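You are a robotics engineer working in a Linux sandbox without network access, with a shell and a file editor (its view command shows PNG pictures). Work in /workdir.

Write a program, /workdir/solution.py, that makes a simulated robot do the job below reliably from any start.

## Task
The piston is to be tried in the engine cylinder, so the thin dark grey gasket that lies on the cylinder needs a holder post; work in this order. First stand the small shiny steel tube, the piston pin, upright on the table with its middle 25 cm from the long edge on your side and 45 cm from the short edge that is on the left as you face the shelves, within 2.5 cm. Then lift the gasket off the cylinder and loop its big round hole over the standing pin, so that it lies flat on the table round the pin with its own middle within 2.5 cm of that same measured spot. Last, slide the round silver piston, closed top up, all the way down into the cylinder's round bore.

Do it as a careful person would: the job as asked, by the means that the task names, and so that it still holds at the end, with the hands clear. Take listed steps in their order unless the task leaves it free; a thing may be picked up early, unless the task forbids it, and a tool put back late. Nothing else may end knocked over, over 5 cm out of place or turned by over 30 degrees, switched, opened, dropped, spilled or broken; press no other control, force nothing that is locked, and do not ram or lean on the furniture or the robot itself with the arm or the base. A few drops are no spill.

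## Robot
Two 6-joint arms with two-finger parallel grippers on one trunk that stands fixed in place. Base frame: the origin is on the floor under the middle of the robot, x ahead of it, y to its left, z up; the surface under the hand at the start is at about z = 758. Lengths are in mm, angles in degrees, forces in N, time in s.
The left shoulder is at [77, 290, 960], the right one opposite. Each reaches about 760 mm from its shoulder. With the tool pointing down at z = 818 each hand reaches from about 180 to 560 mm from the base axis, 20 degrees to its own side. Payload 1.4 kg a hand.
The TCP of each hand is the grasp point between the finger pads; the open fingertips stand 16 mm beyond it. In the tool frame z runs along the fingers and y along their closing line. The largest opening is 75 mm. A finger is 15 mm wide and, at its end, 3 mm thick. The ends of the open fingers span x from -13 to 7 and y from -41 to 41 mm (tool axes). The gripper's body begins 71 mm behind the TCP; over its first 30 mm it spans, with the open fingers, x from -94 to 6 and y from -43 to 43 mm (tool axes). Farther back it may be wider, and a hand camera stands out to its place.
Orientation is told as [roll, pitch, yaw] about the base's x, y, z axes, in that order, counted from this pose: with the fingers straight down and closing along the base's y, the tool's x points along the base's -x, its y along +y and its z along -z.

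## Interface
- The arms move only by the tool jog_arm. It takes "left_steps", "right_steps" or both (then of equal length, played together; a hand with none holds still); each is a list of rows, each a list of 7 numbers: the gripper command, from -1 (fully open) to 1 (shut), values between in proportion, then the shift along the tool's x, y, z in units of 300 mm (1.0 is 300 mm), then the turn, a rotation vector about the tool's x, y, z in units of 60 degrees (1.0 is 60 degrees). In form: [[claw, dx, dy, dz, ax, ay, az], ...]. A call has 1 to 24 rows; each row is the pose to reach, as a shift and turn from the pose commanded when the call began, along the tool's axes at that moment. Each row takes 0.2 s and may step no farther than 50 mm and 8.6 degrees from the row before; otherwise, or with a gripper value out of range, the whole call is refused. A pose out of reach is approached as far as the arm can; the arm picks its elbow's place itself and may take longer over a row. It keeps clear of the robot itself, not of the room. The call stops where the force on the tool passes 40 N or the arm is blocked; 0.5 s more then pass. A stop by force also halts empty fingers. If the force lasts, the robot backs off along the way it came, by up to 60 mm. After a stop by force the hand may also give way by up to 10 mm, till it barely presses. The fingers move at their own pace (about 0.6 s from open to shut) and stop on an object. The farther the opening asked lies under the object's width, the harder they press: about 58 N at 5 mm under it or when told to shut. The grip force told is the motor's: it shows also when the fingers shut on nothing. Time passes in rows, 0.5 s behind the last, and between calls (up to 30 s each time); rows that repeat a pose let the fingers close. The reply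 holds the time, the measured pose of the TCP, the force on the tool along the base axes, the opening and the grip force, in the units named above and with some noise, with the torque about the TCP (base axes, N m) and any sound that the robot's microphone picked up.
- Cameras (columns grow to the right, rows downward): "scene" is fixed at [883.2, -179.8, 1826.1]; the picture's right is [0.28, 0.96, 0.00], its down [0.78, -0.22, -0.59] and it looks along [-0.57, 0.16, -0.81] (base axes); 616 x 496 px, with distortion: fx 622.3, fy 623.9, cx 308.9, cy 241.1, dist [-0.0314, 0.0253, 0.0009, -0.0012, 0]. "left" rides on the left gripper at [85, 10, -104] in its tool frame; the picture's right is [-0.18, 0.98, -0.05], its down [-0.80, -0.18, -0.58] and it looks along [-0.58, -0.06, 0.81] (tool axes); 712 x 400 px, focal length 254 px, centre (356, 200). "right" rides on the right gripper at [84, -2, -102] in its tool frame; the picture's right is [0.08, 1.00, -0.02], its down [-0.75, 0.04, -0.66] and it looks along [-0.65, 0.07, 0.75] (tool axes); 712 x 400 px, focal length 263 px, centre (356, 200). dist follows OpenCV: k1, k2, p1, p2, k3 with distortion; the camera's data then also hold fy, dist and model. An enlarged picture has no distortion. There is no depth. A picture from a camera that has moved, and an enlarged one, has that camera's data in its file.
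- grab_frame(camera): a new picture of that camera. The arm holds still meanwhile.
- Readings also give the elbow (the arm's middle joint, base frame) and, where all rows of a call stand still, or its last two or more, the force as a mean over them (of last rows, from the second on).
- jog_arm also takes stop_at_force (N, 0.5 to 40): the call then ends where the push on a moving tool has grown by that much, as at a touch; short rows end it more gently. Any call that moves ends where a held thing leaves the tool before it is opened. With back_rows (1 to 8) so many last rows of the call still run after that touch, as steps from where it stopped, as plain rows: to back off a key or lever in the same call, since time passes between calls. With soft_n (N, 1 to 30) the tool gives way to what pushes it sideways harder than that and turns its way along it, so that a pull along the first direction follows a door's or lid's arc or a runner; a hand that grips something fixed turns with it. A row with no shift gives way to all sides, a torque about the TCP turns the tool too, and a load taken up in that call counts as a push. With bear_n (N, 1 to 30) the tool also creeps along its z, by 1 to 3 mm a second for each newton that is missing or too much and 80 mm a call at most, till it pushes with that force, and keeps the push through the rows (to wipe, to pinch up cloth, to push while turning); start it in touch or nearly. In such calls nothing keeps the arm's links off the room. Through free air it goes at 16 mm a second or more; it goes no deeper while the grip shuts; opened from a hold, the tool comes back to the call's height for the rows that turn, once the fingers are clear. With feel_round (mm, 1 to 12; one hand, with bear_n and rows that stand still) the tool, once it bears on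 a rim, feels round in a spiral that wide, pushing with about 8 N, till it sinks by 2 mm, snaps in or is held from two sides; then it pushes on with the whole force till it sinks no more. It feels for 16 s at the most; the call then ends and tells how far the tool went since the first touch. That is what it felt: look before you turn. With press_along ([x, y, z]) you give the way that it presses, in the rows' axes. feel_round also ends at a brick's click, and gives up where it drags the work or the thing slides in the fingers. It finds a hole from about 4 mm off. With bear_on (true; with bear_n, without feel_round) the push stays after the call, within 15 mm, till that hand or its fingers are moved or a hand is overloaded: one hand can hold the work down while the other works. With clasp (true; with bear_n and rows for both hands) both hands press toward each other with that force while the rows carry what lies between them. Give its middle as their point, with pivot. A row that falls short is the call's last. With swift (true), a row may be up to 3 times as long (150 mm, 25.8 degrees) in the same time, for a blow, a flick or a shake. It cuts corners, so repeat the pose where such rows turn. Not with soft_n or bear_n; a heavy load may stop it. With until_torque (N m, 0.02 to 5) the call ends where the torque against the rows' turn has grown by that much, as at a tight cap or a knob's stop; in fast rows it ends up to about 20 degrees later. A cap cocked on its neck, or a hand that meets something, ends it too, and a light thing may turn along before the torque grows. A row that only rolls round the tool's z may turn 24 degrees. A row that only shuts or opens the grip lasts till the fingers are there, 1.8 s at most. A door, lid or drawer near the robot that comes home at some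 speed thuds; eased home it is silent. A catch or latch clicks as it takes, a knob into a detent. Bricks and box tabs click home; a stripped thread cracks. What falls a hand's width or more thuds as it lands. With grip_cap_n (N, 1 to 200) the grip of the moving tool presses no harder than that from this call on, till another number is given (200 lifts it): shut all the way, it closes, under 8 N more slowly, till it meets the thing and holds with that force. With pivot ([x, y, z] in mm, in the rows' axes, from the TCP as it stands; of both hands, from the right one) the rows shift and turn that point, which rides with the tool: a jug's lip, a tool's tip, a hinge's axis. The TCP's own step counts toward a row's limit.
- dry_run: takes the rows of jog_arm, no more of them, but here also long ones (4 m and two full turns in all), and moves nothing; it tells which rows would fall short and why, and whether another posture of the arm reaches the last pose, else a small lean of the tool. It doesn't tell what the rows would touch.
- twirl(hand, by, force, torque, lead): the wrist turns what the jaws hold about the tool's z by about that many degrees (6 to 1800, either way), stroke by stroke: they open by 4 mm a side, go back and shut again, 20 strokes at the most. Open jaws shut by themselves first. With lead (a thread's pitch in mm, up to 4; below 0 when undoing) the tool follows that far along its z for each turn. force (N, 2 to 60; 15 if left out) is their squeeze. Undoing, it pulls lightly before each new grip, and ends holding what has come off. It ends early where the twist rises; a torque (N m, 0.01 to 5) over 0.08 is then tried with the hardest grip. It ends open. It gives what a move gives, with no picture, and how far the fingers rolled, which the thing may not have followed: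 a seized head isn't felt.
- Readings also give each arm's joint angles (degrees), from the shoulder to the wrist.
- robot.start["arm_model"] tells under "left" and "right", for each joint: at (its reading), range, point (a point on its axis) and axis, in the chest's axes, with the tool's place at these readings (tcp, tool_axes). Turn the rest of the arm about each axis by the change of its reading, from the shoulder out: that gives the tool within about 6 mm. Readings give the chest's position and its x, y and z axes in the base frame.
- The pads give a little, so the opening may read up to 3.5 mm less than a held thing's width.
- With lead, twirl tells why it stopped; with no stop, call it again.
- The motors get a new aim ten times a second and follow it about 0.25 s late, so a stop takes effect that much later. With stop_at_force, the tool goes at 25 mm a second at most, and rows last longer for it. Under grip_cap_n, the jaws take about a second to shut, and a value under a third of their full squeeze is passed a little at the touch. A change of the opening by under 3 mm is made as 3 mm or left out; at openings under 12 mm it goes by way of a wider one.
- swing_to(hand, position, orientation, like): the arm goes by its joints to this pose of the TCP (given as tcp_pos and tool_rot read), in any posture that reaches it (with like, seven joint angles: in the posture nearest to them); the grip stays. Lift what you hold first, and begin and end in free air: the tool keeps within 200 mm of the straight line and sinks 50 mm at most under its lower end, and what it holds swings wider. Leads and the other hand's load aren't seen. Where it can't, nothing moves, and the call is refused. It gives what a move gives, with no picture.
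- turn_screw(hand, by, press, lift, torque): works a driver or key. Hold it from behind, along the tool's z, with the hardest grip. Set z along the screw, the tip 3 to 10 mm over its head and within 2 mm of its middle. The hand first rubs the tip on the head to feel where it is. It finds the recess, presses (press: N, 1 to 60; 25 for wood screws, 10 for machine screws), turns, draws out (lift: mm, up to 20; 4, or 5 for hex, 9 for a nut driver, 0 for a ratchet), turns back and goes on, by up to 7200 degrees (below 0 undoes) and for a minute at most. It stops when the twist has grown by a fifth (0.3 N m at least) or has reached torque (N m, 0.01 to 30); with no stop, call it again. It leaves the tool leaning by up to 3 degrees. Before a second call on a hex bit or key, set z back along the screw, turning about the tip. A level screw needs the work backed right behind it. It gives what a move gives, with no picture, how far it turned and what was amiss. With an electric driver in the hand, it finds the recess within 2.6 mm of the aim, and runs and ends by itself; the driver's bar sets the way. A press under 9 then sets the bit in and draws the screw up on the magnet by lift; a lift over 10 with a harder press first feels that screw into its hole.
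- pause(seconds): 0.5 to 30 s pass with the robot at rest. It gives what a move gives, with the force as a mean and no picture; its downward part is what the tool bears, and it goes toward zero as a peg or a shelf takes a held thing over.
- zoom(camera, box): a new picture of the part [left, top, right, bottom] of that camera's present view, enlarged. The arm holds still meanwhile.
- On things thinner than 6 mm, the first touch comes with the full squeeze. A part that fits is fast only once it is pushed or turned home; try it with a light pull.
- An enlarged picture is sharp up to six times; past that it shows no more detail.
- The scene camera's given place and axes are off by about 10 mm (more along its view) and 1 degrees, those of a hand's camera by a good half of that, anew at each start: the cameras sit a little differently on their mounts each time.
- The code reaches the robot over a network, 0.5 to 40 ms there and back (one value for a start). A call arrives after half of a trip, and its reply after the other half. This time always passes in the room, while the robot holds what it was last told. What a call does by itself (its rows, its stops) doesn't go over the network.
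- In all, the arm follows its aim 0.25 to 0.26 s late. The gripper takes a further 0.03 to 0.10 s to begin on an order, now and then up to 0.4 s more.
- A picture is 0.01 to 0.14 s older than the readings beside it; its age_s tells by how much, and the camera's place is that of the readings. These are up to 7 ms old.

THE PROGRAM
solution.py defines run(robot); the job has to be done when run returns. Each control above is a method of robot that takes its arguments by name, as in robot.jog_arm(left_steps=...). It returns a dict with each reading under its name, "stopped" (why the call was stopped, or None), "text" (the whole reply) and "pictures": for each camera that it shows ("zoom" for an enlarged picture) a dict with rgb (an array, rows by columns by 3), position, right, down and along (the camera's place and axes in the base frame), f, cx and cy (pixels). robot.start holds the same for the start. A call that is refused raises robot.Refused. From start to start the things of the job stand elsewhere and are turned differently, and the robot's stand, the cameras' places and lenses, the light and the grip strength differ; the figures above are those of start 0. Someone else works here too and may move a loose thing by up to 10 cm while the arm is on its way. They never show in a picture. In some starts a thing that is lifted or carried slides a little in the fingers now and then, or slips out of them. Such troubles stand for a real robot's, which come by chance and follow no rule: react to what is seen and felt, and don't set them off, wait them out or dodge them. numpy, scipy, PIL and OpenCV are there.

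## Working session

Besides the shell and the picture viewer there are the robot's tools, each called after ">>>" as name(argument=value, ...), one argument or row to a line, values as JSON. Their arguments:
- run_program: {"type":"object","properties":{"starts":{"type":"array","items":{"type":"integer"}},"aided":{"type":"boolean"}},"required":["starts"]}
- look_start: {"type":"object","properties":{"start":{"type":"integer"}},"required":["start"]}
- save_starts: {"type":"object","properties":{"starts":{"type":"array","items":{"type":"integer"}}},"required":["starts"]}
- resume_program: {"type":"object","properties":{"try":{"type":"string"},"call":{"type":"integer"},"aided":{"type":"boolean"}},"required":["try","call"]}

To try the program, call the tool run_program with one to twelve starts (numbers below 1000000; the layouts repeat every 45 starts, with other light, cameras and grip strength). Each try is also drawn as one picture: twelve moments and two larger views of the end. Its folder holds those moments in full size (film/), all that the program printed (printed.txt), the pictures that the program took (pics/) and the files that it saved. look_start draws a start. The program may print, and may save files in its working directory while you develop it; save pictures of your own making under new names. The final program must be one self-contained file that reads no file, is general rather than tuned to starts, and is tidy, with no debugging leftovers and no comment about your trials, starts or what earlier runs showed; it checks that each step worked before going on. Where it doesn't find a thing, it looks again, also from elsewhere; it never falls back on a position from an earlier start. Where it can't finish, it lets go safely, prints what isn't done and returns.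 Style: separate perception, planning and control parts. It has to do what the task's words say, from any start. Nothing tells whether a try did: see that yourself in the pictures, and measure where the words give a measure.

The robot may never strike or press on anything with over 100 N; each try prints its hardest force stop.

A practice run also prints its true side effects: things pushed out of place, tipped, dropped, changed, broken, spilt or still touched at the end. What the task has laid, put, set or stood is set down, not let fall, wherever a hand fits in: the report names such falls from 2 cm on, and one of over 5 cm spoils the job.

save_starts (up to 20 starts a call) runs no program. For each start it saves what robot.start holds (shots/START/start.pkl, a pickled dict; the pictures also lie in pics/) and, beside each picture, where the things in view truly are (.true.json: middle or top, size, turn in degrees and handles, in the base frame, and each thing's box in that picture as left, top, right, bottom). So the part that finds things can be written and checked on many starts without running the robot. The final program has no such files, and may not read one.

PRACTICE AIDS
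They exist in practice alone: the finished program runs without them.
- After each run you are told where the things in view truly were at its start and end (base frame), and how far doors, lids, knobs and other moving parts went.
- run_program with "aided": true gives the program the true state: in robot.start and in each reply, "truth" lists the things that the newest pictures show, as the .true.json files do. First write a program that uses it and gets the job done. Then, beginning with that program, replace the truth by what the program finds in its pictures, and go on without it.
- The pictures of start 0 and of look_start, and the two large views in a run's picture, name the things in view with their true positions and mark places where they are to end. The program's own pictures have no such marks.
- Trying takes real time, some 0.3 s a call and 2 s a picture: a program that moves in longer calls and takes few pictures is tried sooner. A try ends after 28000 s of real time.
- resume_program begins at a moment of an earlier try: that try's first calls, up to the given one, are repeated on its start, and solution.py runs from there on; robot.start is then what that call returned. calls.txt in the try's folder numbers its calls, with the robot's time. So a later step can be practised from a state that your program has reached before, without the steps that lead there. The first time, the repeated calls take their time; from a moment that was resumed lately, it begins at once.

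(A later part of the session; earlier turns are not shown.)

```bash
cd /workdir && sed -n 185,222p src/10_view.py; cat src/35_things.py
```

```text
def circle(radius, count, centre=(0, 0, 0)):
    """Edge points and tangents round a level circle."""
    angles = np.arange(count) * 360.0 / count
    return centre + radius * level(angles), level(angles + 90)


def joined(*parts):
    return tuple(np.concatenate(columns) for columns in zip(*parts))


def edge_evidence(view, points, tangents, faint=0.03):
    """From 0 to 1, how clearly each edge point shows; and whether it is in view at all."""
    pixels, normals = view.trace(points, tangents)
    strength = view.edge_strength(pixels, normals)
    shown = sample(view.free, pixels, cv2.INTER_NEAREST) > 0
    return shown * strength ** 2 / (strength ** 2 + faint ** 2), shown


def nearest_edges(view, pixels, normals, reach):
    """Offsets along the normals to the best edge within reach (pixels), and its strength."""
    steps = np.arange(-np.ceil(2 * reach) - 1, np.ceil(2 * reach) + 2) / 2
    line = pixels[:, None] + steps[:, None] * normals[:, None]
    beside = normals[:, None, ::-1] * [1, -1]
    profile = np.mean([view.edge_strength(line + k * beside, normals[:, None])
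                       for k in (-1, 0, 1)], 0)
    before, here, after = profile[:, :-2], profile[:, 1:-1], profile[:, 2:]
    peaks = np.where((here >= before) & (here > after), here, 0)
    merit = peaks / (peaks + 0.08) * np.exp(-(steps[1:-1] / reach) ** 2)
    best = np.arange(len(pixels)), merit.argmax(1)
    bend = np.maximum(2 * here[best] - before[best] - after[best], 1e-6)
    fraction = np.clip((after[best] - before[best]) / (2 * bend), -0.5, 0.5)
    return steps[1:-1][best[1]] + fraction / 2, peaks[best]


def fit_edges(views, outline, guess, spread, reaches):
    """Fit a shape's parameters to the edges in the views.

    outline(parameters, view) gives edge points, their tangents and which of them face the view.
# ======================================================================================
# Perception: the things
# ======================================================================================

@dataclass(eq=False)
class Shape:
    """A kind of thing at its usual size. Its origin is the middle of the circle on its top."""

    name: str
    height: float
    circles: tuple
    details: list
    barrel: bool
    symmetry: float
    weight: float
    hollow: float = 0.0
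    grooves: tuple = ()
    tongues: float = 0.0

    def __post_init__(self):
        self.face = joined(*(circle(r, 16 + int(r)) for r in self.circles), *self.details)

    @property
    def radius(self):
        return self.circles[0]

    def ring(self, depth, eye):
        """Edge points and tangents round a barrel, and how squarely each faces the eye."""
        points, tangents = circle(self.radius, 36, -depth * EZ)
        return points, tangents, (unit(eye - points) * points)[:, :2].sum(1) / self.radius

    def flanks(self, eye, pixels_per_mm):
        """Parts of a barrel's outline: its sides, and its grooves where they can be told apart."""
        half = np.degrees(np.arccos(min(1.0, self.radius / length(eye[:2]))))
        depths = np.linspace(0.15, 0.8, 10)[:, None, None] * self.height * EZ
        sides = self.radius * level(heading(eye) + np.array([half, -half])) - depths
        rings = [self.ring(depth, eye) for depth in self.grooves]
        return ([(sides.reshape(20, 3), np.tile(EZ, (20, 1)), np.full(20, half > 50))]
                + [(points, runs, square * pixels_per_mm > 1.5) for points, runs, square in rings])

    def underside(self, eye):
        """Parts of a barrel's outline that show only when it has fallen over."""
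        top, foot = self.ring(0, eye), self.ring(self.height, eye)
        from_above, from_below = np.array([eye[2], -self.height - eye[2]]) > 0.1 * length(eye)
        between_tongues = np.abs(foot[0][:, :1]) < self.radius * np.cos(np.radians(TONGUE_ANGLE))
        hem = foot[0] + self.tongues * between_tongues * EZ
        return [(*top[:2], (top[2] > 0.1) & ~from_above), (hem, foot[1], (foot[2] > 0.1) | from_below),
                (hem * [self.hollow, self.hollow, 1], foot[1], np.full(36, from_below))]


def mirrored(half):
    """The corners of a level outline that is symmetric about its x axis."""
    return [(x, y, 0) for x, y in half] + [(x, -y, 0) for x, y in half[::-1]]


DECK = mirrored([(-50.7, 25.2), (-25.3, 50.6), (25.9, 50.7), (58.8, 47.7), (75, 41.9), (82.2, 21)])
SLOT = mirrored([(52.8, 29.3), (72.3, 29.3)])
DECK_RIM = polyline(DECK, 15, closed=True)
GASKET_DETAILS = [polyline(DECK, 5, closed=True), polyline(SLOT, 5, closed=True, trim=3),
                  *(circle(3.9, 6, hole) for hole in mirrored([(-30.3, 32.2), (26.8, 34.6)]))]
DECK_DETAILS = [(0.976 * points, tangents) for points, tangents in GASKET_DETAILS]
GASKET_MIDDLE = (15.75, 0, 0)
GASKET_WALLS = {180: 17.6, 135: 20.6, -135: 20.6, 90: 17.6, -90: 17.6}  # heading: width
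POCKETS = [circle(9.85, 12, middle) for middle in mirrored([(-12.8, 12.8), (12.8, 12.8)])]
RING_GROOVES = (3.46, 4.74, 6.8, 8.06, 11.06, 12.32)
PIN_HOLE_DEPTH, PIN_HOLE_RADIUS = 22.0, 7.0
TONGUE_ANGLE, PAST_TONGUES = 54.0, 7.5

PIN = Shape("pin", 45.5, (6.9, 4.1), [], True, 1, 0.35, 0.6)
PISTON = Shape("piston", 37.5, (32.0,), POCKETS, True, 90, 1.3, 0.9, RING_GROOVES, 6.0)
CROWN = Shape("crown", 0.0, (), POCKETS, False, 90, 0.0)
GASKET = Shape("gasket", 1.2, (33.1, 36.9), GASKET_DETAILS, False, 360, 0.5)
CYLINDER = Shape("cylinder", 66.8, (32.5,), DECK_DETAILS, False, 360, 9.0)


@dataclass
class Thing:
    """A shape as found. Support is the share of its outline that the pictures show.

    Scale is its size against the usual one, and stretch a further factor on its height alone.
    """

    shape: Shape
    frame: np.ndarray
    scale: float = 1.0
    support: float = 0.0
    stretch: float = 1.0

    @property
    def top(self):
        return self.frame[:3, 3]

    @property
    def axis(self):
        return self.frame[:3, 2]

    @property
    def yaw(self):
        return heading(self.frame[:3, 0])

    @property
    def radius(self):
        return self.scale * self.shape.radius

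    @property
    def height(self):
        return self.scale * self.stretch * self.shape.height

    @property
    def weight(self):
        return self.scale ** 3 * self.shape.weight

    @property
    def tilt(self):
        return angle_between(self.axis, EZ)

    @property
    def foot(self):
        return self.top - self.height * self.axis

    @property
    def bottom(self):
        return self.skin[:, 2].min()

    @property
    def level(self):
        return self.tilt < 5

    @property
    def upside_down(self):
        return self.tilt > 135

    @property
    def on_table(self):
        return self.level and abs(self.foot[2] - TABLE_Z) < 6

    @property
    def levelled(self):
        return replace(self, frame=pose(self.top, turn(self.yaw * EZ)))

    @property
    def flipped(self):
        """The same body, with its other end taken for the top."""
        return replace(self, frame=self.frame @ pose(-self.height * EZ, turn(180 * EX)))

    def at(self, points):
        """Where points of the usual-sized shape are on this thing."""
        return carry(self.frame, self.scale * np.multiply(points, (1, 1, self.stretch)))

    def spun(self, angle):
        return replace(self, frame=self.frame @ pose(rotation=turn(angle * EZ)))

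    def along(self, directions):
        return directions @ self.frame[:3, :3].T

    def moved(self, motion):
        return replace(self, frame=motion @ self.frame)

    def distance(self, points):
        """How far the points are from a simple body that encloses this thing."""
        local = carry(inverse(self.frame), points) / self.scale
        if self.shape.barrel:
            beyond = length(local[..., :2]) - self.shape.radius
        else:
            outward = np.cross(EZ, DECK_RIM[1])
            beyond = (local @ outward.T - (DECK_RIM[0] * outward).sum(1)).max(-1) - 1.3
        height = self.height / self.scale
        gap = box_distance(np.stack([beyond, local[..., 2]], -1), (-np.inf, -height), (0, 0))
        if self.shape is CYLINDER:
            gap = np.minimum(gap, box_distance(local, (-75, -11, -height), (-50, 11, -15)))
        return self.scale * gap

    @property
    def skin(self):
        """Points round the top and the foot."""
        rim = circle(self.shape.radius, 12) if self.shape.barrel else DECK_RIM
        return self.at(np.vstack([rim[0], rim[0] - self.shape.height * EZ]))

    def outline(self, view):
        """Edge points, their tangents, and which of them face the view."""
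        eye = carry(inverse(self.frame), view.eye) / self.scale
        shown = eye[2] > 0.1 * length(eye) or not self.shape.barrel
        parts = [(*self.shape.face, np.full(len(self.shape.face[0]), shown))]
        if self.shape.barrel:
            parts += self.shape.flanks(eye, view.pixels_per_mm(self.top))
            parts += [(points, tangents, facing & (self.axis[2] < 0.5))
                      for points, tangents, facing in self.shape.underside(eye)]
        points, tangents, facing = joined(*parts)
        return self.at(points), self.along(tangents), facing

    def evidence(self, views):
        """How clearly, from 0 to 1, the views show edges where this thing has them."""
        clear, shown = 0.0, 20.0
        for view in views:
            points, tangents, facing = self.outline(view)
            found = edge_evidence(view, points[facing], tangents[facing])
            clear, shown = clear + found[0].sum(), shown + found[1].sum()
        return clear / shown


def fit(thing, views, reach=3.0, shift=(5, 5, 1), tilt=0.0, size=0.0):
    """The thing fitted to the views; shift, tilt and size say how uncertain each still is."""
    def changed(values):
        growth = values[6] * thing.height * EZ
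        return replace(thing, frame=shifted(nudged(thing.frame, values[:6]), growth),
                       scale=thing.scale * (1 + values[6]))

    spread = np.r_[shift, tilt, tilt, 5.0, size]
    reaches = [max(0.5, reach * share) for share in (1, 0.7, 0.45, 0.3, 0.2, 0)]
    values, shares = fit_edges(views, lambda v, view: changed(v).outline(view), np.zeros(7),
                               spread, reaches)
    support = shares[:, 0] @ shares[:, 1] / max(shares[:, 0].sum(), 0.4)
    return replace(changed(values), support=support)


def rated(thing, views):
    """The thing with the support that it has if each view may be a millimetre or two off."""
    showing = closest_views(thing, views) or views
    supports = [fit(thing, [view], 2.0, (1.5, 1.5, 1.5)).support for view in showing]
    return replace(thing, support=np.mean(supports))


def scan(thing, view, reach):
    """The thing shifted level, within reach, to where its outline meets the most edges."""
    points, tangents, facing = thing.outline(view)
    steps = np.arange(-reach, reach, 0.6)
    shifts = np.array(list(itertools.product(steps, steps, [0])))
    evidence = edge_evidence(view, points[facing] + shifts[:, None], tangents[facing])[0]
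    return thing.moved(pose(shifts[evidence.sum(1).argmax()]))


def refit(thing, view, shift, tilt=0.0, spin=0.0, starts=16):
    """The best of several fits that start as far from the thing as it may have moved."""
    spread = np.r_[shift, tilt, tilt, min(spin, thing.shape.symmetry)]
    changes = np.random.default_rng(0).uniform(-1, 1, (starts, 6)) * spread
    guesses = [thing, scan(thing, view, 15)]
    guesses += [replace(guess, frame=nudged(guess.frame, change))
                for guess, change in zip(guesses * starts, changes)]
    best = best_supported(fit(guess, [view], 4.0, shift, tilt) for guess in guesses)
    steps = (0, -3.5, -2, -1.3, 1.3, 2, 3.5) if thing.shape.grooves else (0,)
    return max((fit(best.moved(pose(step * best.axis)), [view], 1.0, shift, tilt) for step in steps),
               key=lambda found: found.evidence([view]))


def best_supported(things):
    return max(things, key=lambda thing: thing.support)


def faintest_circle(thing, views):
    """How clearly the least clear of the thing's circles shows; this tells look-alikes apart."""
    def clarity(radius):
        points, tangents = circle(radius, 48)
        clear, shown = np.hstack([edge_evidence(view, thing.at(points), thing.along(tangents))
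                                  for view in views]).sum(1)
        return clear / max(shown, 1)

    return min(map(clarity, thing.shape.circles))


def with_tongues(piston, views):
    """The piston turned so that its x axis runs through the two tongues of its skirt.

    The crown looks the same every quarter turn, but the pin holes lie between the tongues.
    """
    ring, runs = circle(PIN_HOLE_RADIUS, 24)
    votes = np.zeros(2)
    for view, quarter in itertools.product(views, range(4)):
        outward, sideways = level(90 * quarter), level(90 * quarter + 90)
        bulge = np.sqrt(PISTON.radius ** 2 - ring[:, :1] ** 2)
        points = piston.at(bulge * outward + ring[:, :2] @ [sideways, EZ] - PIN_HOLE_DEPTH * EZ)
        tangents = piston.along(runs[:, :2] @ [sideways, EZ])
        clear, shown = np.max([edge_evidence(view, points + slip * EZ, tangents, 0.05)
                               for slip in (-1, 0, 1)], 0)
        facing = max(unit(view.eye - points.mean(0)) @ piston.along(outward) - 0.05, 0)
        votes[quarter % 2] += facing ** 2 * (clear - 0.3 * shown).mean()
        if facing: dbg('   tongue', quarter, facing, clear.mean(), shown.mean())  #DBG
    return replace(piston, frame=piston.frame @ pose(rotation=turn(90 * votes.argmin() * EZ)))


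def in_bore(piston, cylinder):
    return piston.tilt < 10 and length((piston.top - cylinder.top)[:2]) < 15


def piston_in_bore(piston, cylinder, views):
    """The piston at the depth in the bore at which the views show the pockets of its crown."""
    mouth = cylinder.at(circle(cylinder.shape.radius - 2, 36)[0])
    through_mouth = [view.only(mouth) for view in views]

    def seeing(guess):
        return views if guess.top[2] > cylinder.top[2] else through_mouth

    guesses = [Thing(CROWN, pose(cylinder.top + height * EZ, turn(yaw * EZ)), piston.scale)
               for height in np.arange(-cylinder.height - 3, 2) + piston.height
               for yaw in np.arange(-45, 45, 3) + piston.yaw]
    guesses.sort(key=lambda guess: -guess.evidence(seeing(guess)))
    crown = best_supported(fit(guess, seeing(guess), shift=(2, 2, 3), tilt=3)
                           for guess in guesses[:12])
    return replace(crown, shape=PISTON)


def edge_field(views, chart, z, radius=0.0):
    """The views' mean edge directions, as doubled angles, in the plane at height z.

    With a radius, each edge is taken for one side of a lying barrel and counts for its axis.
    """
    field, seen = np.zeros((*chart.size[::-1], 2), np.float32), np.float32(2)
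    for view in views:
        places, runs, strength = view.edges_on_plane(z, 2.0 * view.lens[0, 0])
        rays = places - view.eye
        inward = radius * unit(np.cross(rays, runs))
        places = places + inward - rays * inward[:, 2:] / rays[:, 2:]
        cells = ((places[:, :2] - chart.low) / chart.cell).round().astype(int)
        inside = ((cells >= 0) & (cells < chart.size)).all(1)
        weight = length(runs) * strength ** 2 / (strength ** 2 + 0.04 ** 2)
        votes = weight[:, None] * level(2 * heading(runs.T))[:, :2]
        np.add.at(field, tuple(cells[inside, ::-1].T), votes[inside])
        seen = seen + np.float32(chart.cover(view, view.free, 3.0, z))
    return cv2.GaussianBlur(field, (0, 0), 1.0) / seen[..., None]


def usual_levels(shape, rest=0.0):
    """Heights of the top, each with its sizes, for a thing that stands on one `rest` high."""
    return [(TABLE_Z + scale * (rest + shape.height), np.arange(0.93, 1.08, 0.035) if rest else [scale])
            for scale in np.arange(0.92, 1.16, 0.03)]


def round_places(shape, views, chart, levels, count):
    """The likeliest places of the shape's circles."""
    found = []
    for z, sizes in levels:
        field = edge_field(views, chart, z)
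        for size in sizes:
            outline = joined(*(circle(size * r, 360) for r in shape.circles))
            found += [Thing(shape, pose(chart.places(cell, z)), size, score)
                      for cell, score in highest(agreement(field, chart, *outline), count)]
    return strongest_apart(found, count)


def agreement(field, chart, points, tangents):
    """For each cell, how well a level outline centred there agrees with an edge field."""
    cells = (points[:, 1::-1] / chart.cell).round().astype(int)
    reach = np.abs(cells).max()
    kernel = np.zeros((2 * reach + 1, 2 * reach + 1, 2), np.float32)
    np.add.at(kernel, tuple((cells + reach).T), level(2 * heading(tangents.T))[:, :2] / len(cells))
    return sum(cv2.filter2D(field[..., i], -1, kernel[..., i], borderType=0) for i in (0, 1))


def highest(score, count):
    """The cells and scores of the highest peaks."""
    cells = np.argwhere((score == cv2.dilate(score, np.ones((9, 9)))) & (score > 0.02))
    cells = cells[np.argsort(-score[tuple(cells.T)])[:count]]
    return [(cell[::-1], score[tuple(cell)]) for cell in cells]


def strongest_apart(things, count):
    best = []
    for thing in sorted(things, key=lambda thing: -thing.support):
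        if len(best) < count and all(length(thing.top - other.top) > 12
                                     or thing.axis @ other.axis < 0.95 for other in best):
            best.append(thing)
    return best


def closest_views(thing, views, count=4):
    showing = [view for view in views if view.shows(thing.at(thing.shape.face[0])).mean() > 0.5]
    return sorted(showing, key=lambda view: -view.pixels_per_mm(thing.top))[:count]


def search(shape, views, region, levels, count=4):
    """Upright things of this shape that the views may show in a region, the likeliest first."""
    things, unsure = [], len(levels) > 1
    for guess in round_places(shape, views, Chart(*region, 1.2), levels, count):
        near = closest_views(guess, views)
        sizes = min(levels, key=lambda pair: abs(pair[0] - guess.top[2]))[1]
        turns = [Thing(shape, pose(guess.top, turn(yaw * EZ)), size)
                 for size in sizes for yaw in np.arange(0, shape.symmetry, 2)]
        turned = max(turns, key=lambda thing: thing.evidence(near))
        things.append(fit(turned, near, shift=(5, 5, len(sizes)), size=0.04 * unsure))
        dbg('   cand', shape.name, guess.top, guess.support, '->', things[-1].top, things[-1].yaw, things[-1].scale, things[-1].support)  #DBG
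    return strongest_apart(things, count)


def lying_places(thing, views, chart, count):
    """The likeliest places of a barrel on its side: its flanks and its rims both have to show."""
    radius, found = thing.radius, []
    flanks = sum(edge_field(views, chart, TABLE_Z + radius, side * radius) for side in (1, -1))
    back = edge_field(views, chart, TABLE_Z + 2 * radius - 1.5)
    depths = np.r_[0, thing.scale * np.array(thing.shape.grooves), thing.height]
    for yaw in range(0, 360, 8):
        axis, across = level(yaw), np.sqrt(5 * radius) * level(yaw + 90)
        rims = joined(*(polyline([across, -across] - depth * axis, 0.5) for depth in depths))
        score = (agreement(flanks, chart, *polyline([0 * axis, -thing.height * axis], 0.5)).clip(0)
                 * agreement(back, chart, *rims).clip(0))
        found += [replace(thing, support=merit, frame=pose(chart.places(cell, TABLE_Z + radius),
                                                           turn(90 * level(yaw + 90))))
                  for cell, merit in highest(np.sqrt(score), count)]
    return strongest_apart(found, count)


def circles_in_space(view, radius, tries=60000):
    """Centres and normals of circles of this radius that pass through triples of edge points."""
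    pixels, normals, strength = view.edges
    chance, random = np.clip(strength, 0, 0.08).astype(float) ** 2, np.random.default_rng(0)
    chosen = random.choice(len(pixels), (20 * tries, 3), p=chance / chance.sum())
    widest = 3 * radius * view.lens[0, 0] / (view.eye[2] - TABLE_Z)
    apart = length(pixels[chosen] - pixels[np.roll(chosen, 1, 1)])
    chosen = chosen[(apart.max(1) < widest) & (apart.min(1) > 0.4 * apart.max(1))][:tries]
    rays = unit(view.rays(pixels))
    runs = unit(view.rays(pixels + normals[:, ::-1] * [1, -1]) - view.rays(pixels))
    rows, columns = np.triu_indices(3)
    terms = np.concatenate([(rays[:, rows] * other[:, columns] + rays[:, columns] * other[:, rows])[chosen]
                            for other in (rays, 0.1 * runs)], 1)
    cones = np.zeros((len(chosen), 3, 3))
    cones[:, rows, columns] = np.linalg.svd(terms)[2][:, -1]
    cones = cones + cones.transpose(0, 2, 1)
    values, axes = np.linalg.eigh(-cones * np.sign(np.linalg.det(cones))[:, None, None])
    real = (values[:, 0] < -1e-6) & (values[:, 1] > 1e-6)
    (low, middle, high), ahead, aside = values[real].T[..., None], axes[real, :, 0], axes[real, :, 2]
    ahead = -np.sign(ahead[:, 2:]) * ahead * np.sqrt((middle - low) / (high - low))
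    aside, steep = aside * np.sqrt((high - middle) / (high - low)), np.sqrt(-high / low)
    return joined(*((view.eye + radius * (ahead * steep - side * aside / steep), -ahead - side * aside)
                    for side in (1, -1)))


def tilted_places(thing, view, region, count):
    """Places, tilted any way, at which one view shows a circle like the thing's."""
    centres, normals = circles_in_space(view, thing.radius)
    near = box_distance(centres, np.r_[region[0], TABLE_Z - 10], np.r_[region[1], TABLE_Z + 140]) < 0
    near &= (normals * unit(view.eye - centres)).sum(1) > 0.3
    centres, normals = centres[near], normals[near]
    across = unit(np.cross(EZ, normals))
    axes = np.stack([across, np.cross(normals, across), normals], 1)
    points, tangents = circle(thing.radius, 32)
    scores = edge_evidence(view, centres[:, None] + points @ axes, tangents @ axes)[0].mean(1)
    best = strongest_apart([replace(thing, frame=pose(centres[i], axes[i].T), support=scores[i])
                            for i in np.argsort(-scores)[:200] if scores[i] > 0.4], count)
    if thing.shape.barrel:
        return best + [guess.flipped for guess in best]
    return [guess if guess.axis[2] > 0 else guess.flipped for guess in best]


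def best_spin(thing, views):
    """The thing turned about its own axis to where the views show the most of it."""
    angles = {PIN: [0], PISTON: range(0, 180, 10)}.get(thing.shape, range(0, 360, 4))
    return max(map(thing.spun, angles), key=lambda guess: guess.evidence(views))


def search_fallen(thing, views, region, count=4):
    """Where the views may show the thing lying, leaning or upside down, the likeliest first."""
    found = []
    if thing.shape.barrel:
        guesses = lying_places(thing, views, Chart(*region, 1.5), 200)
        guesses.sort(key=lambda guess: -guess.support * guess.evidence(closest_views(guess, views)) ** 2)
        for guess in guesses[:30]:
            near = closest_views(guess, views)
            for reach in (5.0, 2.0):
                guess = fit(best_spin(guess, near), near, reach, (5, 5, 1), tilt=2)
            found.append(guess)
    for view in views if thing.shape is not PIN else []:
        for guess in tilted_places(thing, view, region, 8):
            for reach in (6.0, 4.0):
                guess = fit(best_spin(guess, [view]), [view], reach, (15, 15, 15), tilt=10)
            if guess.support > 0.4:
                found.append(fit(guess, closest_views(guess, views), 4.0, (5, 5, 5), tilt=4))
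    found = strongest_apart([guess for guess in found if guess.bottom > TABLE_Z - 8], count)
    for t in found: dbg('   FALLEN', t.shape.name, t.top, t.axis, t.support)  #DBG
    return found
```

```bash
cd /workdir && cat src/40_plan.py
```

```text
# ======================================================================================
# Planning
# ======================================================================================

PLATFORM = (-150, -440, 0), (145, 440, TABLE_Z + 85)
PAD_END = np.array([1.0, 0.0, 15.0])
FINGERTIP = np.array([5.0, 0.0, 16.0])
FINGER_ROOM = 20.0
IN_SIGHT = np.array([20.0, 0.0, 100.0])
LEANS = (0, 10, 20, 25, 30, 35, 38, 40, 45, 50, 53, 56, 58, 60, 62, 63, 64, 65, 66)
ANY_LEAN = (15, 0, 30, -15, 45, -30, -45, 52, 60, -60, -90, -75, 75, 90, -105, -120, -135)
SWINGS = (0, 20, -20, 40, -40, 60, -60, 85, -85, 105, -105)
STANCES = sorted(itertools.product(LEANS, SWINGS), key=lambda pair: pair[0] + abs(pair[1]))
EASY_ELBOW = 50.0


def tool_at(tool_point, place, rotation):
    """The tool pose with this rotation that has a point of the tool at a place."""
    return pose(place - rotation @ tool_point, rotation)


def way_out(tool):
    """The most upward direction in which open fingers slide off what is between them."""
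    return unit(EZ - tool[2, 1] * tool[:3, 1])


def fingertips(tool, opening=0.0):
    return carry(tool, np.vstack(gripper_hulls(opening)[:2]))


def hand_balls(opening, load=None):
    """Balls (x, y, z, radius) in the tool frame that enclose the hand and what it holds."""
    pairs = np.array([pair for hull in gripper_hulls(opening)
                      for pair in itertools.combinations(hull, 2)])
    points = np.unique(np.vstack(np.linspace(pairs[:, 0], pairs[:, 1], 4)).round(1), axis=0)
    points = np.vstack([points, load.skin]) if load else points
    stalk = np.linspace((70, 0, -124, 9), (-44, 0, -160, 9), 8)
    camera = list(itertools.product((70, 90), (-8, 8), [-124], [15]))
    wrist = [(-44, 0, -140, 45), (-44, 0, -210, 55), (-115, 0, -190, 45)]
    return np.vstack([np.c_[points, np.zeros(len(points))], stalk, camera, wrist])


def clearance(tool, balls, obstacles, table=True):
    """The least gap between the hand's balls and the obstacles, the platform and the table."""
    centres = carry(tool, balls[:, :3])
    gaps = [thing.distance(centres) for thing in obstacles] + [box_distance(centres, *PLATFORM)]
    return (np.min(gaps + [centres[:, 2] - TABLE_Z] * table, 0) - balls[:, 3]).min()


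def stands_free(thing, obstacles):
    return all(other.distance(thing.skin).min() > 5 for other in obstacles)


def bearing(arm, place):
    return heading(place - arm.linkage.points[0])


def reach(arm, tool):
    """Joint angles for a tool pose, with room to spare in every joint, or None."""
    return arm.true.solve(tool, arm.linkage.home)


def nearest_first(arms, place):
    return sorted(arms, key=lambda arm: length((place - arm.linkage.points[0])[:2]))


def ease(arm, tool, balls, obstacles, rise):
    """From 0 (impossible) to 1, how much room the hand and its joints have as it comes down.

    The fingertips may touch the table, the cylinder and the gasket, but nothing that topples.
    """
    toppling = [thing for thing in obstacles if thing.shape.barrel]
    if clearance(tool, balls, toppling, table=False) < 7 or clearance(tool, balls, obstacles) < -1:
        return 0.0
    room = min(1.0, (clearance(tool, balls[balls[:, 2] < -20], obstacles) + 7) / 17)
    for back in (rise, 0):
        joints = reach(arm, shifted(tool, back * way_out(tool))) if room > 0.4 else None
        if joints is None:
            return 0.0
        room = min(room, joints[2] / EASY_ELBOW, 0.5 + arm.linkage.room(joints) / 16)
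    return room


def easiest(options):
    """Of pairs of ease and choice, the first that is quite easy, or else the easiest."""
    best = 0.0, None
    for option in options:
        best = max(best, option, key=lambda pair: pair[0])
        if best[0] >= 1:
            break
    return best


def viewpoint(arms, place, obstacles, swing):
    """An arm and a tool pose from which its camera sees a place from close by."""
    for back, arm, lean, share in itertools.product((0, 40, 90, 160), nearest_first(arms, place),
                                                    range(0, 51, 10), (1.0, 0.5)):
        yaw = bearing(arm, place) + share * swing
        tool = tool_at(IN_SIGHT, place - back * level(yaw) + back / 2 * EZ, attitude(yaw, lean))
        if (clearance(tool, hand_balls(arm.opening), obstacles) > 25
                and reach(arm, tool) is not None):
            return arm, tool
    raise Setback("no hand gets near enough to look")


def route(arm, goal, obstacles, gap=15.0, stride=22.0):
    """Joint angles that lead up, across and down to the goal, no higher than need be."""
    start, balls, joints = arm.pose, hand_balls(arm.opening, arm.load), reach(arm, goal)
    if joints is None:
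        raise Setback(f"the {arm.hand} arm cannot reach there")
    for z in min(start[2, 3], goal[2, 3]) + np.arange(0, 260, 20):
        first, last = (shifted(end, max(z - end[2, 3], 0) * EZ) for end in (start, goal))
        if min(clearance(end, balls, obstacles) for end in (first, last)) < gap:
            continue
        up = arm.line(start, arm.joints, first, stride, stray=25)
        down = arm.line(goal, joints, last, stride, stray=25)
        if up and down:
            count = int(np.abs(down[-1] - up[-1]).max() * 8 / stride) + 2
            for across in (arm.line(first, up[-1], last, stride, stray=25),
                           list(np.linspace(up[-1], down[-1], count))):
                if across and all(clearance(arm.true.tool(passing), balls, obstacles) > gap - 1
                                  for passing in across):
                    return up + across + down[-2::-1] + [joints]
    raise Setback(f"the {arm.hand} arm finds no free way")


@dataclass
class Grip:
    """A way to hold a thing: the tool's pose in the thing's frame, and the width it closes on."""

    arm: object
    tool: np.ndarray
    width: float = 0.0
    opening: float = 0.0
    squeeze: float = 200.0

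    def on(self, thing, back=0.0):
        tool = thing.frame @ self.tool
        return shifted(tool, back * way_out(tool))


def stances(arms, thing):
    """Arms, leans and tool rotations with the closing line square to the thing's axis."""
    arms, way = nearest_first(arms, thing.top), heading(thing.axis)
    if thing.level:
        for (lean, swing), arm in itertools.product(STANCES, arms):
            yield arm, lean, attitude(bearing(arm, thing.top) + swing, lean)
    else:
        for swing, lean, about, arm in itertools.product(SWINGS[:9], ANY_LEAN, (0, 180), arms):
            yield arm, lean, turn(thing.tilt * level(way + 90)) @ attitude(way + about + swing, lean)


def pin_grips(arms, pin):
    """Grips on the pin. At the end of the reach, only the pads' ends hold its top."""
    for arm, lean, rotation in stances(arms, pin):
        depth = np.interp(lean, (40, 60, 66), (24, 8, 5))
        inset = np.interp(lean, (0, 40, 58, 64), (0, 5, 5, 0))
        tool = tool_at(PAD_END - inset * EZ, pin.top - depth * pin.axis, rotation)
        yield Grip(arm, inverse(pin.frame) @ tool, 2 * pin.radius, 45, 30)


def piston_grips(arms, piston):
    """Grips on the piston's upper end. It swivels least if they are deep and over its tongues."""
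    upper = piston.flipped if piston.upside_down else piston
    for depth, over_tongues in ((21, True), (21, False), (12, True), (12, False)):
        for arm, lean, rotation in stances(arms, upper):
            tool = tool_at(PAD_END, upper.top - (depth - abs(lean) / 20) * upper.axis, rotation)
            if (abs(rotation[:, 1] @ piston.along(EX)) > 0.85) == over_tongues:
                yield Grip(arm, inverse(piston.frame) @ tool, 2 * piston.radius, MAX_OPENING)


def gasket_grips(arms, gasket, walls=GASKET_WALLS):
    """Grips across a wall of the gasket's ring, one finger in the hole and one outside.

    On the table only the very ends of the fingers hold it, so they have to stand square.
    """
    point, leans = ((1, 0, 15), [0]) if gasket.on_table else ((-3, 0, 9), LEANS + (-15, -30, -45))
    for lean, wall, side, arm in itertools.product(leans, walls, (90, -90), arms):
        width = gasket.scale * GASKET_WALLS[wall]
        place = (gasket.radius + width / 2 - 0.5) * level(wall)
        yield Grip(arm, tool_at(point, place, attitude(wall + side, lean)), width, width + 15, 25)


def touches(arms, thing, places):
    """Poses of the shut fingertips on a thing, upright enough for the rubber pads to touch."""
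    for place in places:
        for arm, lean, rotation in stances(arms, thing):
            if lean <= 40:
                yield Grip(arm, inverse(thing.frame) @ tool_at(FINGERTIP, place, rotation))


def sliding_touches(arms, gasket, way, over):
    """Touches on the gasket's ring for sliding it this way, those that stay over a place first."""
    places = gasket.at(42 * level(np.array([0, 25, -25, 75, -75, 105, -105, 160, -160])))
    return touches(arms, gasket, sorted(places, key=lambda p: length([p - over, p + way - over]).max())[:3])


def overhang(gasket, cylinder, wall):
    """The shift that leaves a finger's room between this wall of the gasket and the cylinder."""
    outward = level(gasket.yaw + wall)
    beyond = ((cylinder.skin - cylinder.top) @ outward).max() + FINGER_ROOM - gasket.radius
    return (cylinder.top + beyond * outward - gasket.top) * [1, 1, 0]


def turned(grip, target, pivot, swings=SWINGS):
    """The target turned about an upright through the pivot, the handiest for the arm first."""
    ahead = bearing(grip.arm, pivot) + 90 - heading(grip.on(target)[:3, 1])
    return [target.moved(pose(pivot, turn((ahead + swing) * EZ)) @ pose(-pivot)) for swing in swings]


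def upright_at(places, obstacles, offset=0.0):
    """A source of targets for transfers: the thing `offset` from a place, turned any free way."""
    def targets(grip, thing):
        for place in places:
            standing = replace(thing, frame=pose(place + (offset, 0, thing.height)))
            yield from (each for each in turned(grip, standing, place) if stands_free(each, obstacles))

    return targets


def lying_at(places, obstacles):
    """A source of targets: a barrel on its side, across the arm, which can then right it."""
    def targets(grip, thing):
        _, closing, pointing = grip.on(thing)[:3, :3].T
        roll = min((turn(angle * closing) for angle in range(-120, 121, 3)),
                   key=lambda rotation: rotation[2] @ pointing + 9 * abs(rotation[2] @ thing.axis))
        for place in places:
            lying = replace(thing, frame=tool_at(-thing.height / 2 * EZ, place + thing.radius * EZ,
                                                 roll @ thing.frame[:3, :3]))
            yield from (each for each in turned(grip, lying, place, (85, -85))
                        if stands_free(each, obstacles))

    return targets


def transfers(thing, grips, targets, obstacles, rise=45.0):
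    """For each grip that can take the thing: its ease, and the thing, the grip and the best target."""
    for grip in grips:
        balls = hand_balls(grip.opening)

        def putting(target):
            sunk = max(TABLE_Z - fingertips(grip.on(target))[:, 2].min(), 0)
            return ease(grip.arm, grip.on(target, sunk), balls, obstacles, rise - sunk), target

        taking = ease(grip.arm, grip.on(thing), balls, obstacles, 45.0)
        if taking:
            room, target = easiest(map(putting, targets(grip, thing)))
            yield min(taking, room), (thing, grip, target)


def best_transfer(name, options):
    room, choice = easiest(options)
    if not room:
        raise Setback(f"no arm can move the {name}")
    dbg('PLAN', name, choice[1].arm.hand, 'room', room, 'lean', np.degrees(np.arctan2(-choice[1].tool[2, 0], -choice[1].tool[2, 2])), 'swing', *(wrapped(heading(choice[1].on(t)[:3, 1]) - 90 - bearing(choice[1].arm, t.top)) for t in choice[::2]))  #DBG
    return choice


class Entry:
    """Tool poses and pushes that work a held piston into a bore hardly wider than itself.

    The piston is tilted so that one tongue of its skirt dips into the bore while the other rests
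    on the deck. The first leans on the bore's wall, which centres the piston, and twisting to and
    fro keeps it from sticking. It is then rolled upright, and a slight wobble walks it down.
    """

    TILT, SHORT, TWIST = 7.0, 4.5, 4.0
    LEANING, RESTING, BEARING = 1.2, 1.5, 4.0

    def __init__(self, arm, cylinder, aside=0.0):
        self.arm, self.mouth = arm, cylinder.top

        def room(way):
            joints = reach(arm, self.tool(9, way, self.TILT))
            return -1 if joints is None else arm.linkage.room(joints)

        self.way = max(arm.held.yaw + aside + np.array([0, 180]), key=room)

    @property
    def depth(self):
        return self.mouth[2] - self.arm.held.foot[2]

    @property
    def finger_room(self):
        return fingertips(self.arm.pose)[:, 2].min() - self.mouth[2]

    @property
    def tilt(self):
        return np.degrees(self.arm.held.axis @ level(self.way))

    def resting_depth(self, tilt):
        """How deep the foot's middle is when the corners of the raised tongue are on the deck."""
        return self.arm.load.radius * np.cos(np.radians(TONGUE_ANGLE)) * np.radians(tilt)

    def tool(self, height, way=0.0, tilt=0.0, twist=0.0):
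        """The tool pose with the piston's foot this high over the mouth, tilted toward `way`."""
        upright = turn(np.degrees(np.cross(self.arm.held.axis, EZ))) @ self.arm.pose[:3, :3]
        rotation = turn(tilt * level(way + 90)) @ turn(twist * EZ) @ upright
        return tool_at(self.arm.load.foot, self.mouth + height * EZ, rotation)

    def hovering(self, height):
        return shifted(self.tool(height, self.way, self.TILT), -self.SHORT * level(self.way))

    def dipping(self):
        low = -self.resting_depth(self.TILT)
        return ([(self.hovering(height), 0 * EZ) for height in np.linspace(7, low, 6)]
                + [(self.hovering(low - 1), -self.RESTING * EZ)] * 2)

    def take_touch(self):
        """Correct the mouth's height by where the dipped piston has come to rest."""
        self.mouth = self.mouth + np.clip(self.resting_depth(self.TILT) - self.depth, -4, 4) * EZ

    def rolling(self, final_tilt):
        """Lean on the wall and twist, while the tilt goes from what it is to the final one."""
        push = self.LEANING * level(self.way) - self.RESTING * EZ
        twists = self.TWIST * np.sin(np.radians(45 * np.arange(17)))
        return [(self.tool(-max(self.resting_depth(tilt), 1), self.way, tilt, twist), push)
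                for tilt, twist in zip(np.linspace(self.tilt, final_tilt, 17), twists)]

    def wobbling(self, width, downward=1):
        """One round of the wobble, bearing down or, with downward = -1, pulling up."""
        return [(self.tool(-self.depth - downward * angle / 100, self.way + angle, width * (angle < 360)),
                 0.4 * level(self.way + angle) - max(downward, 0) * self.BEARING * EZ)
                for angle in range(0, 361, 20)]
```

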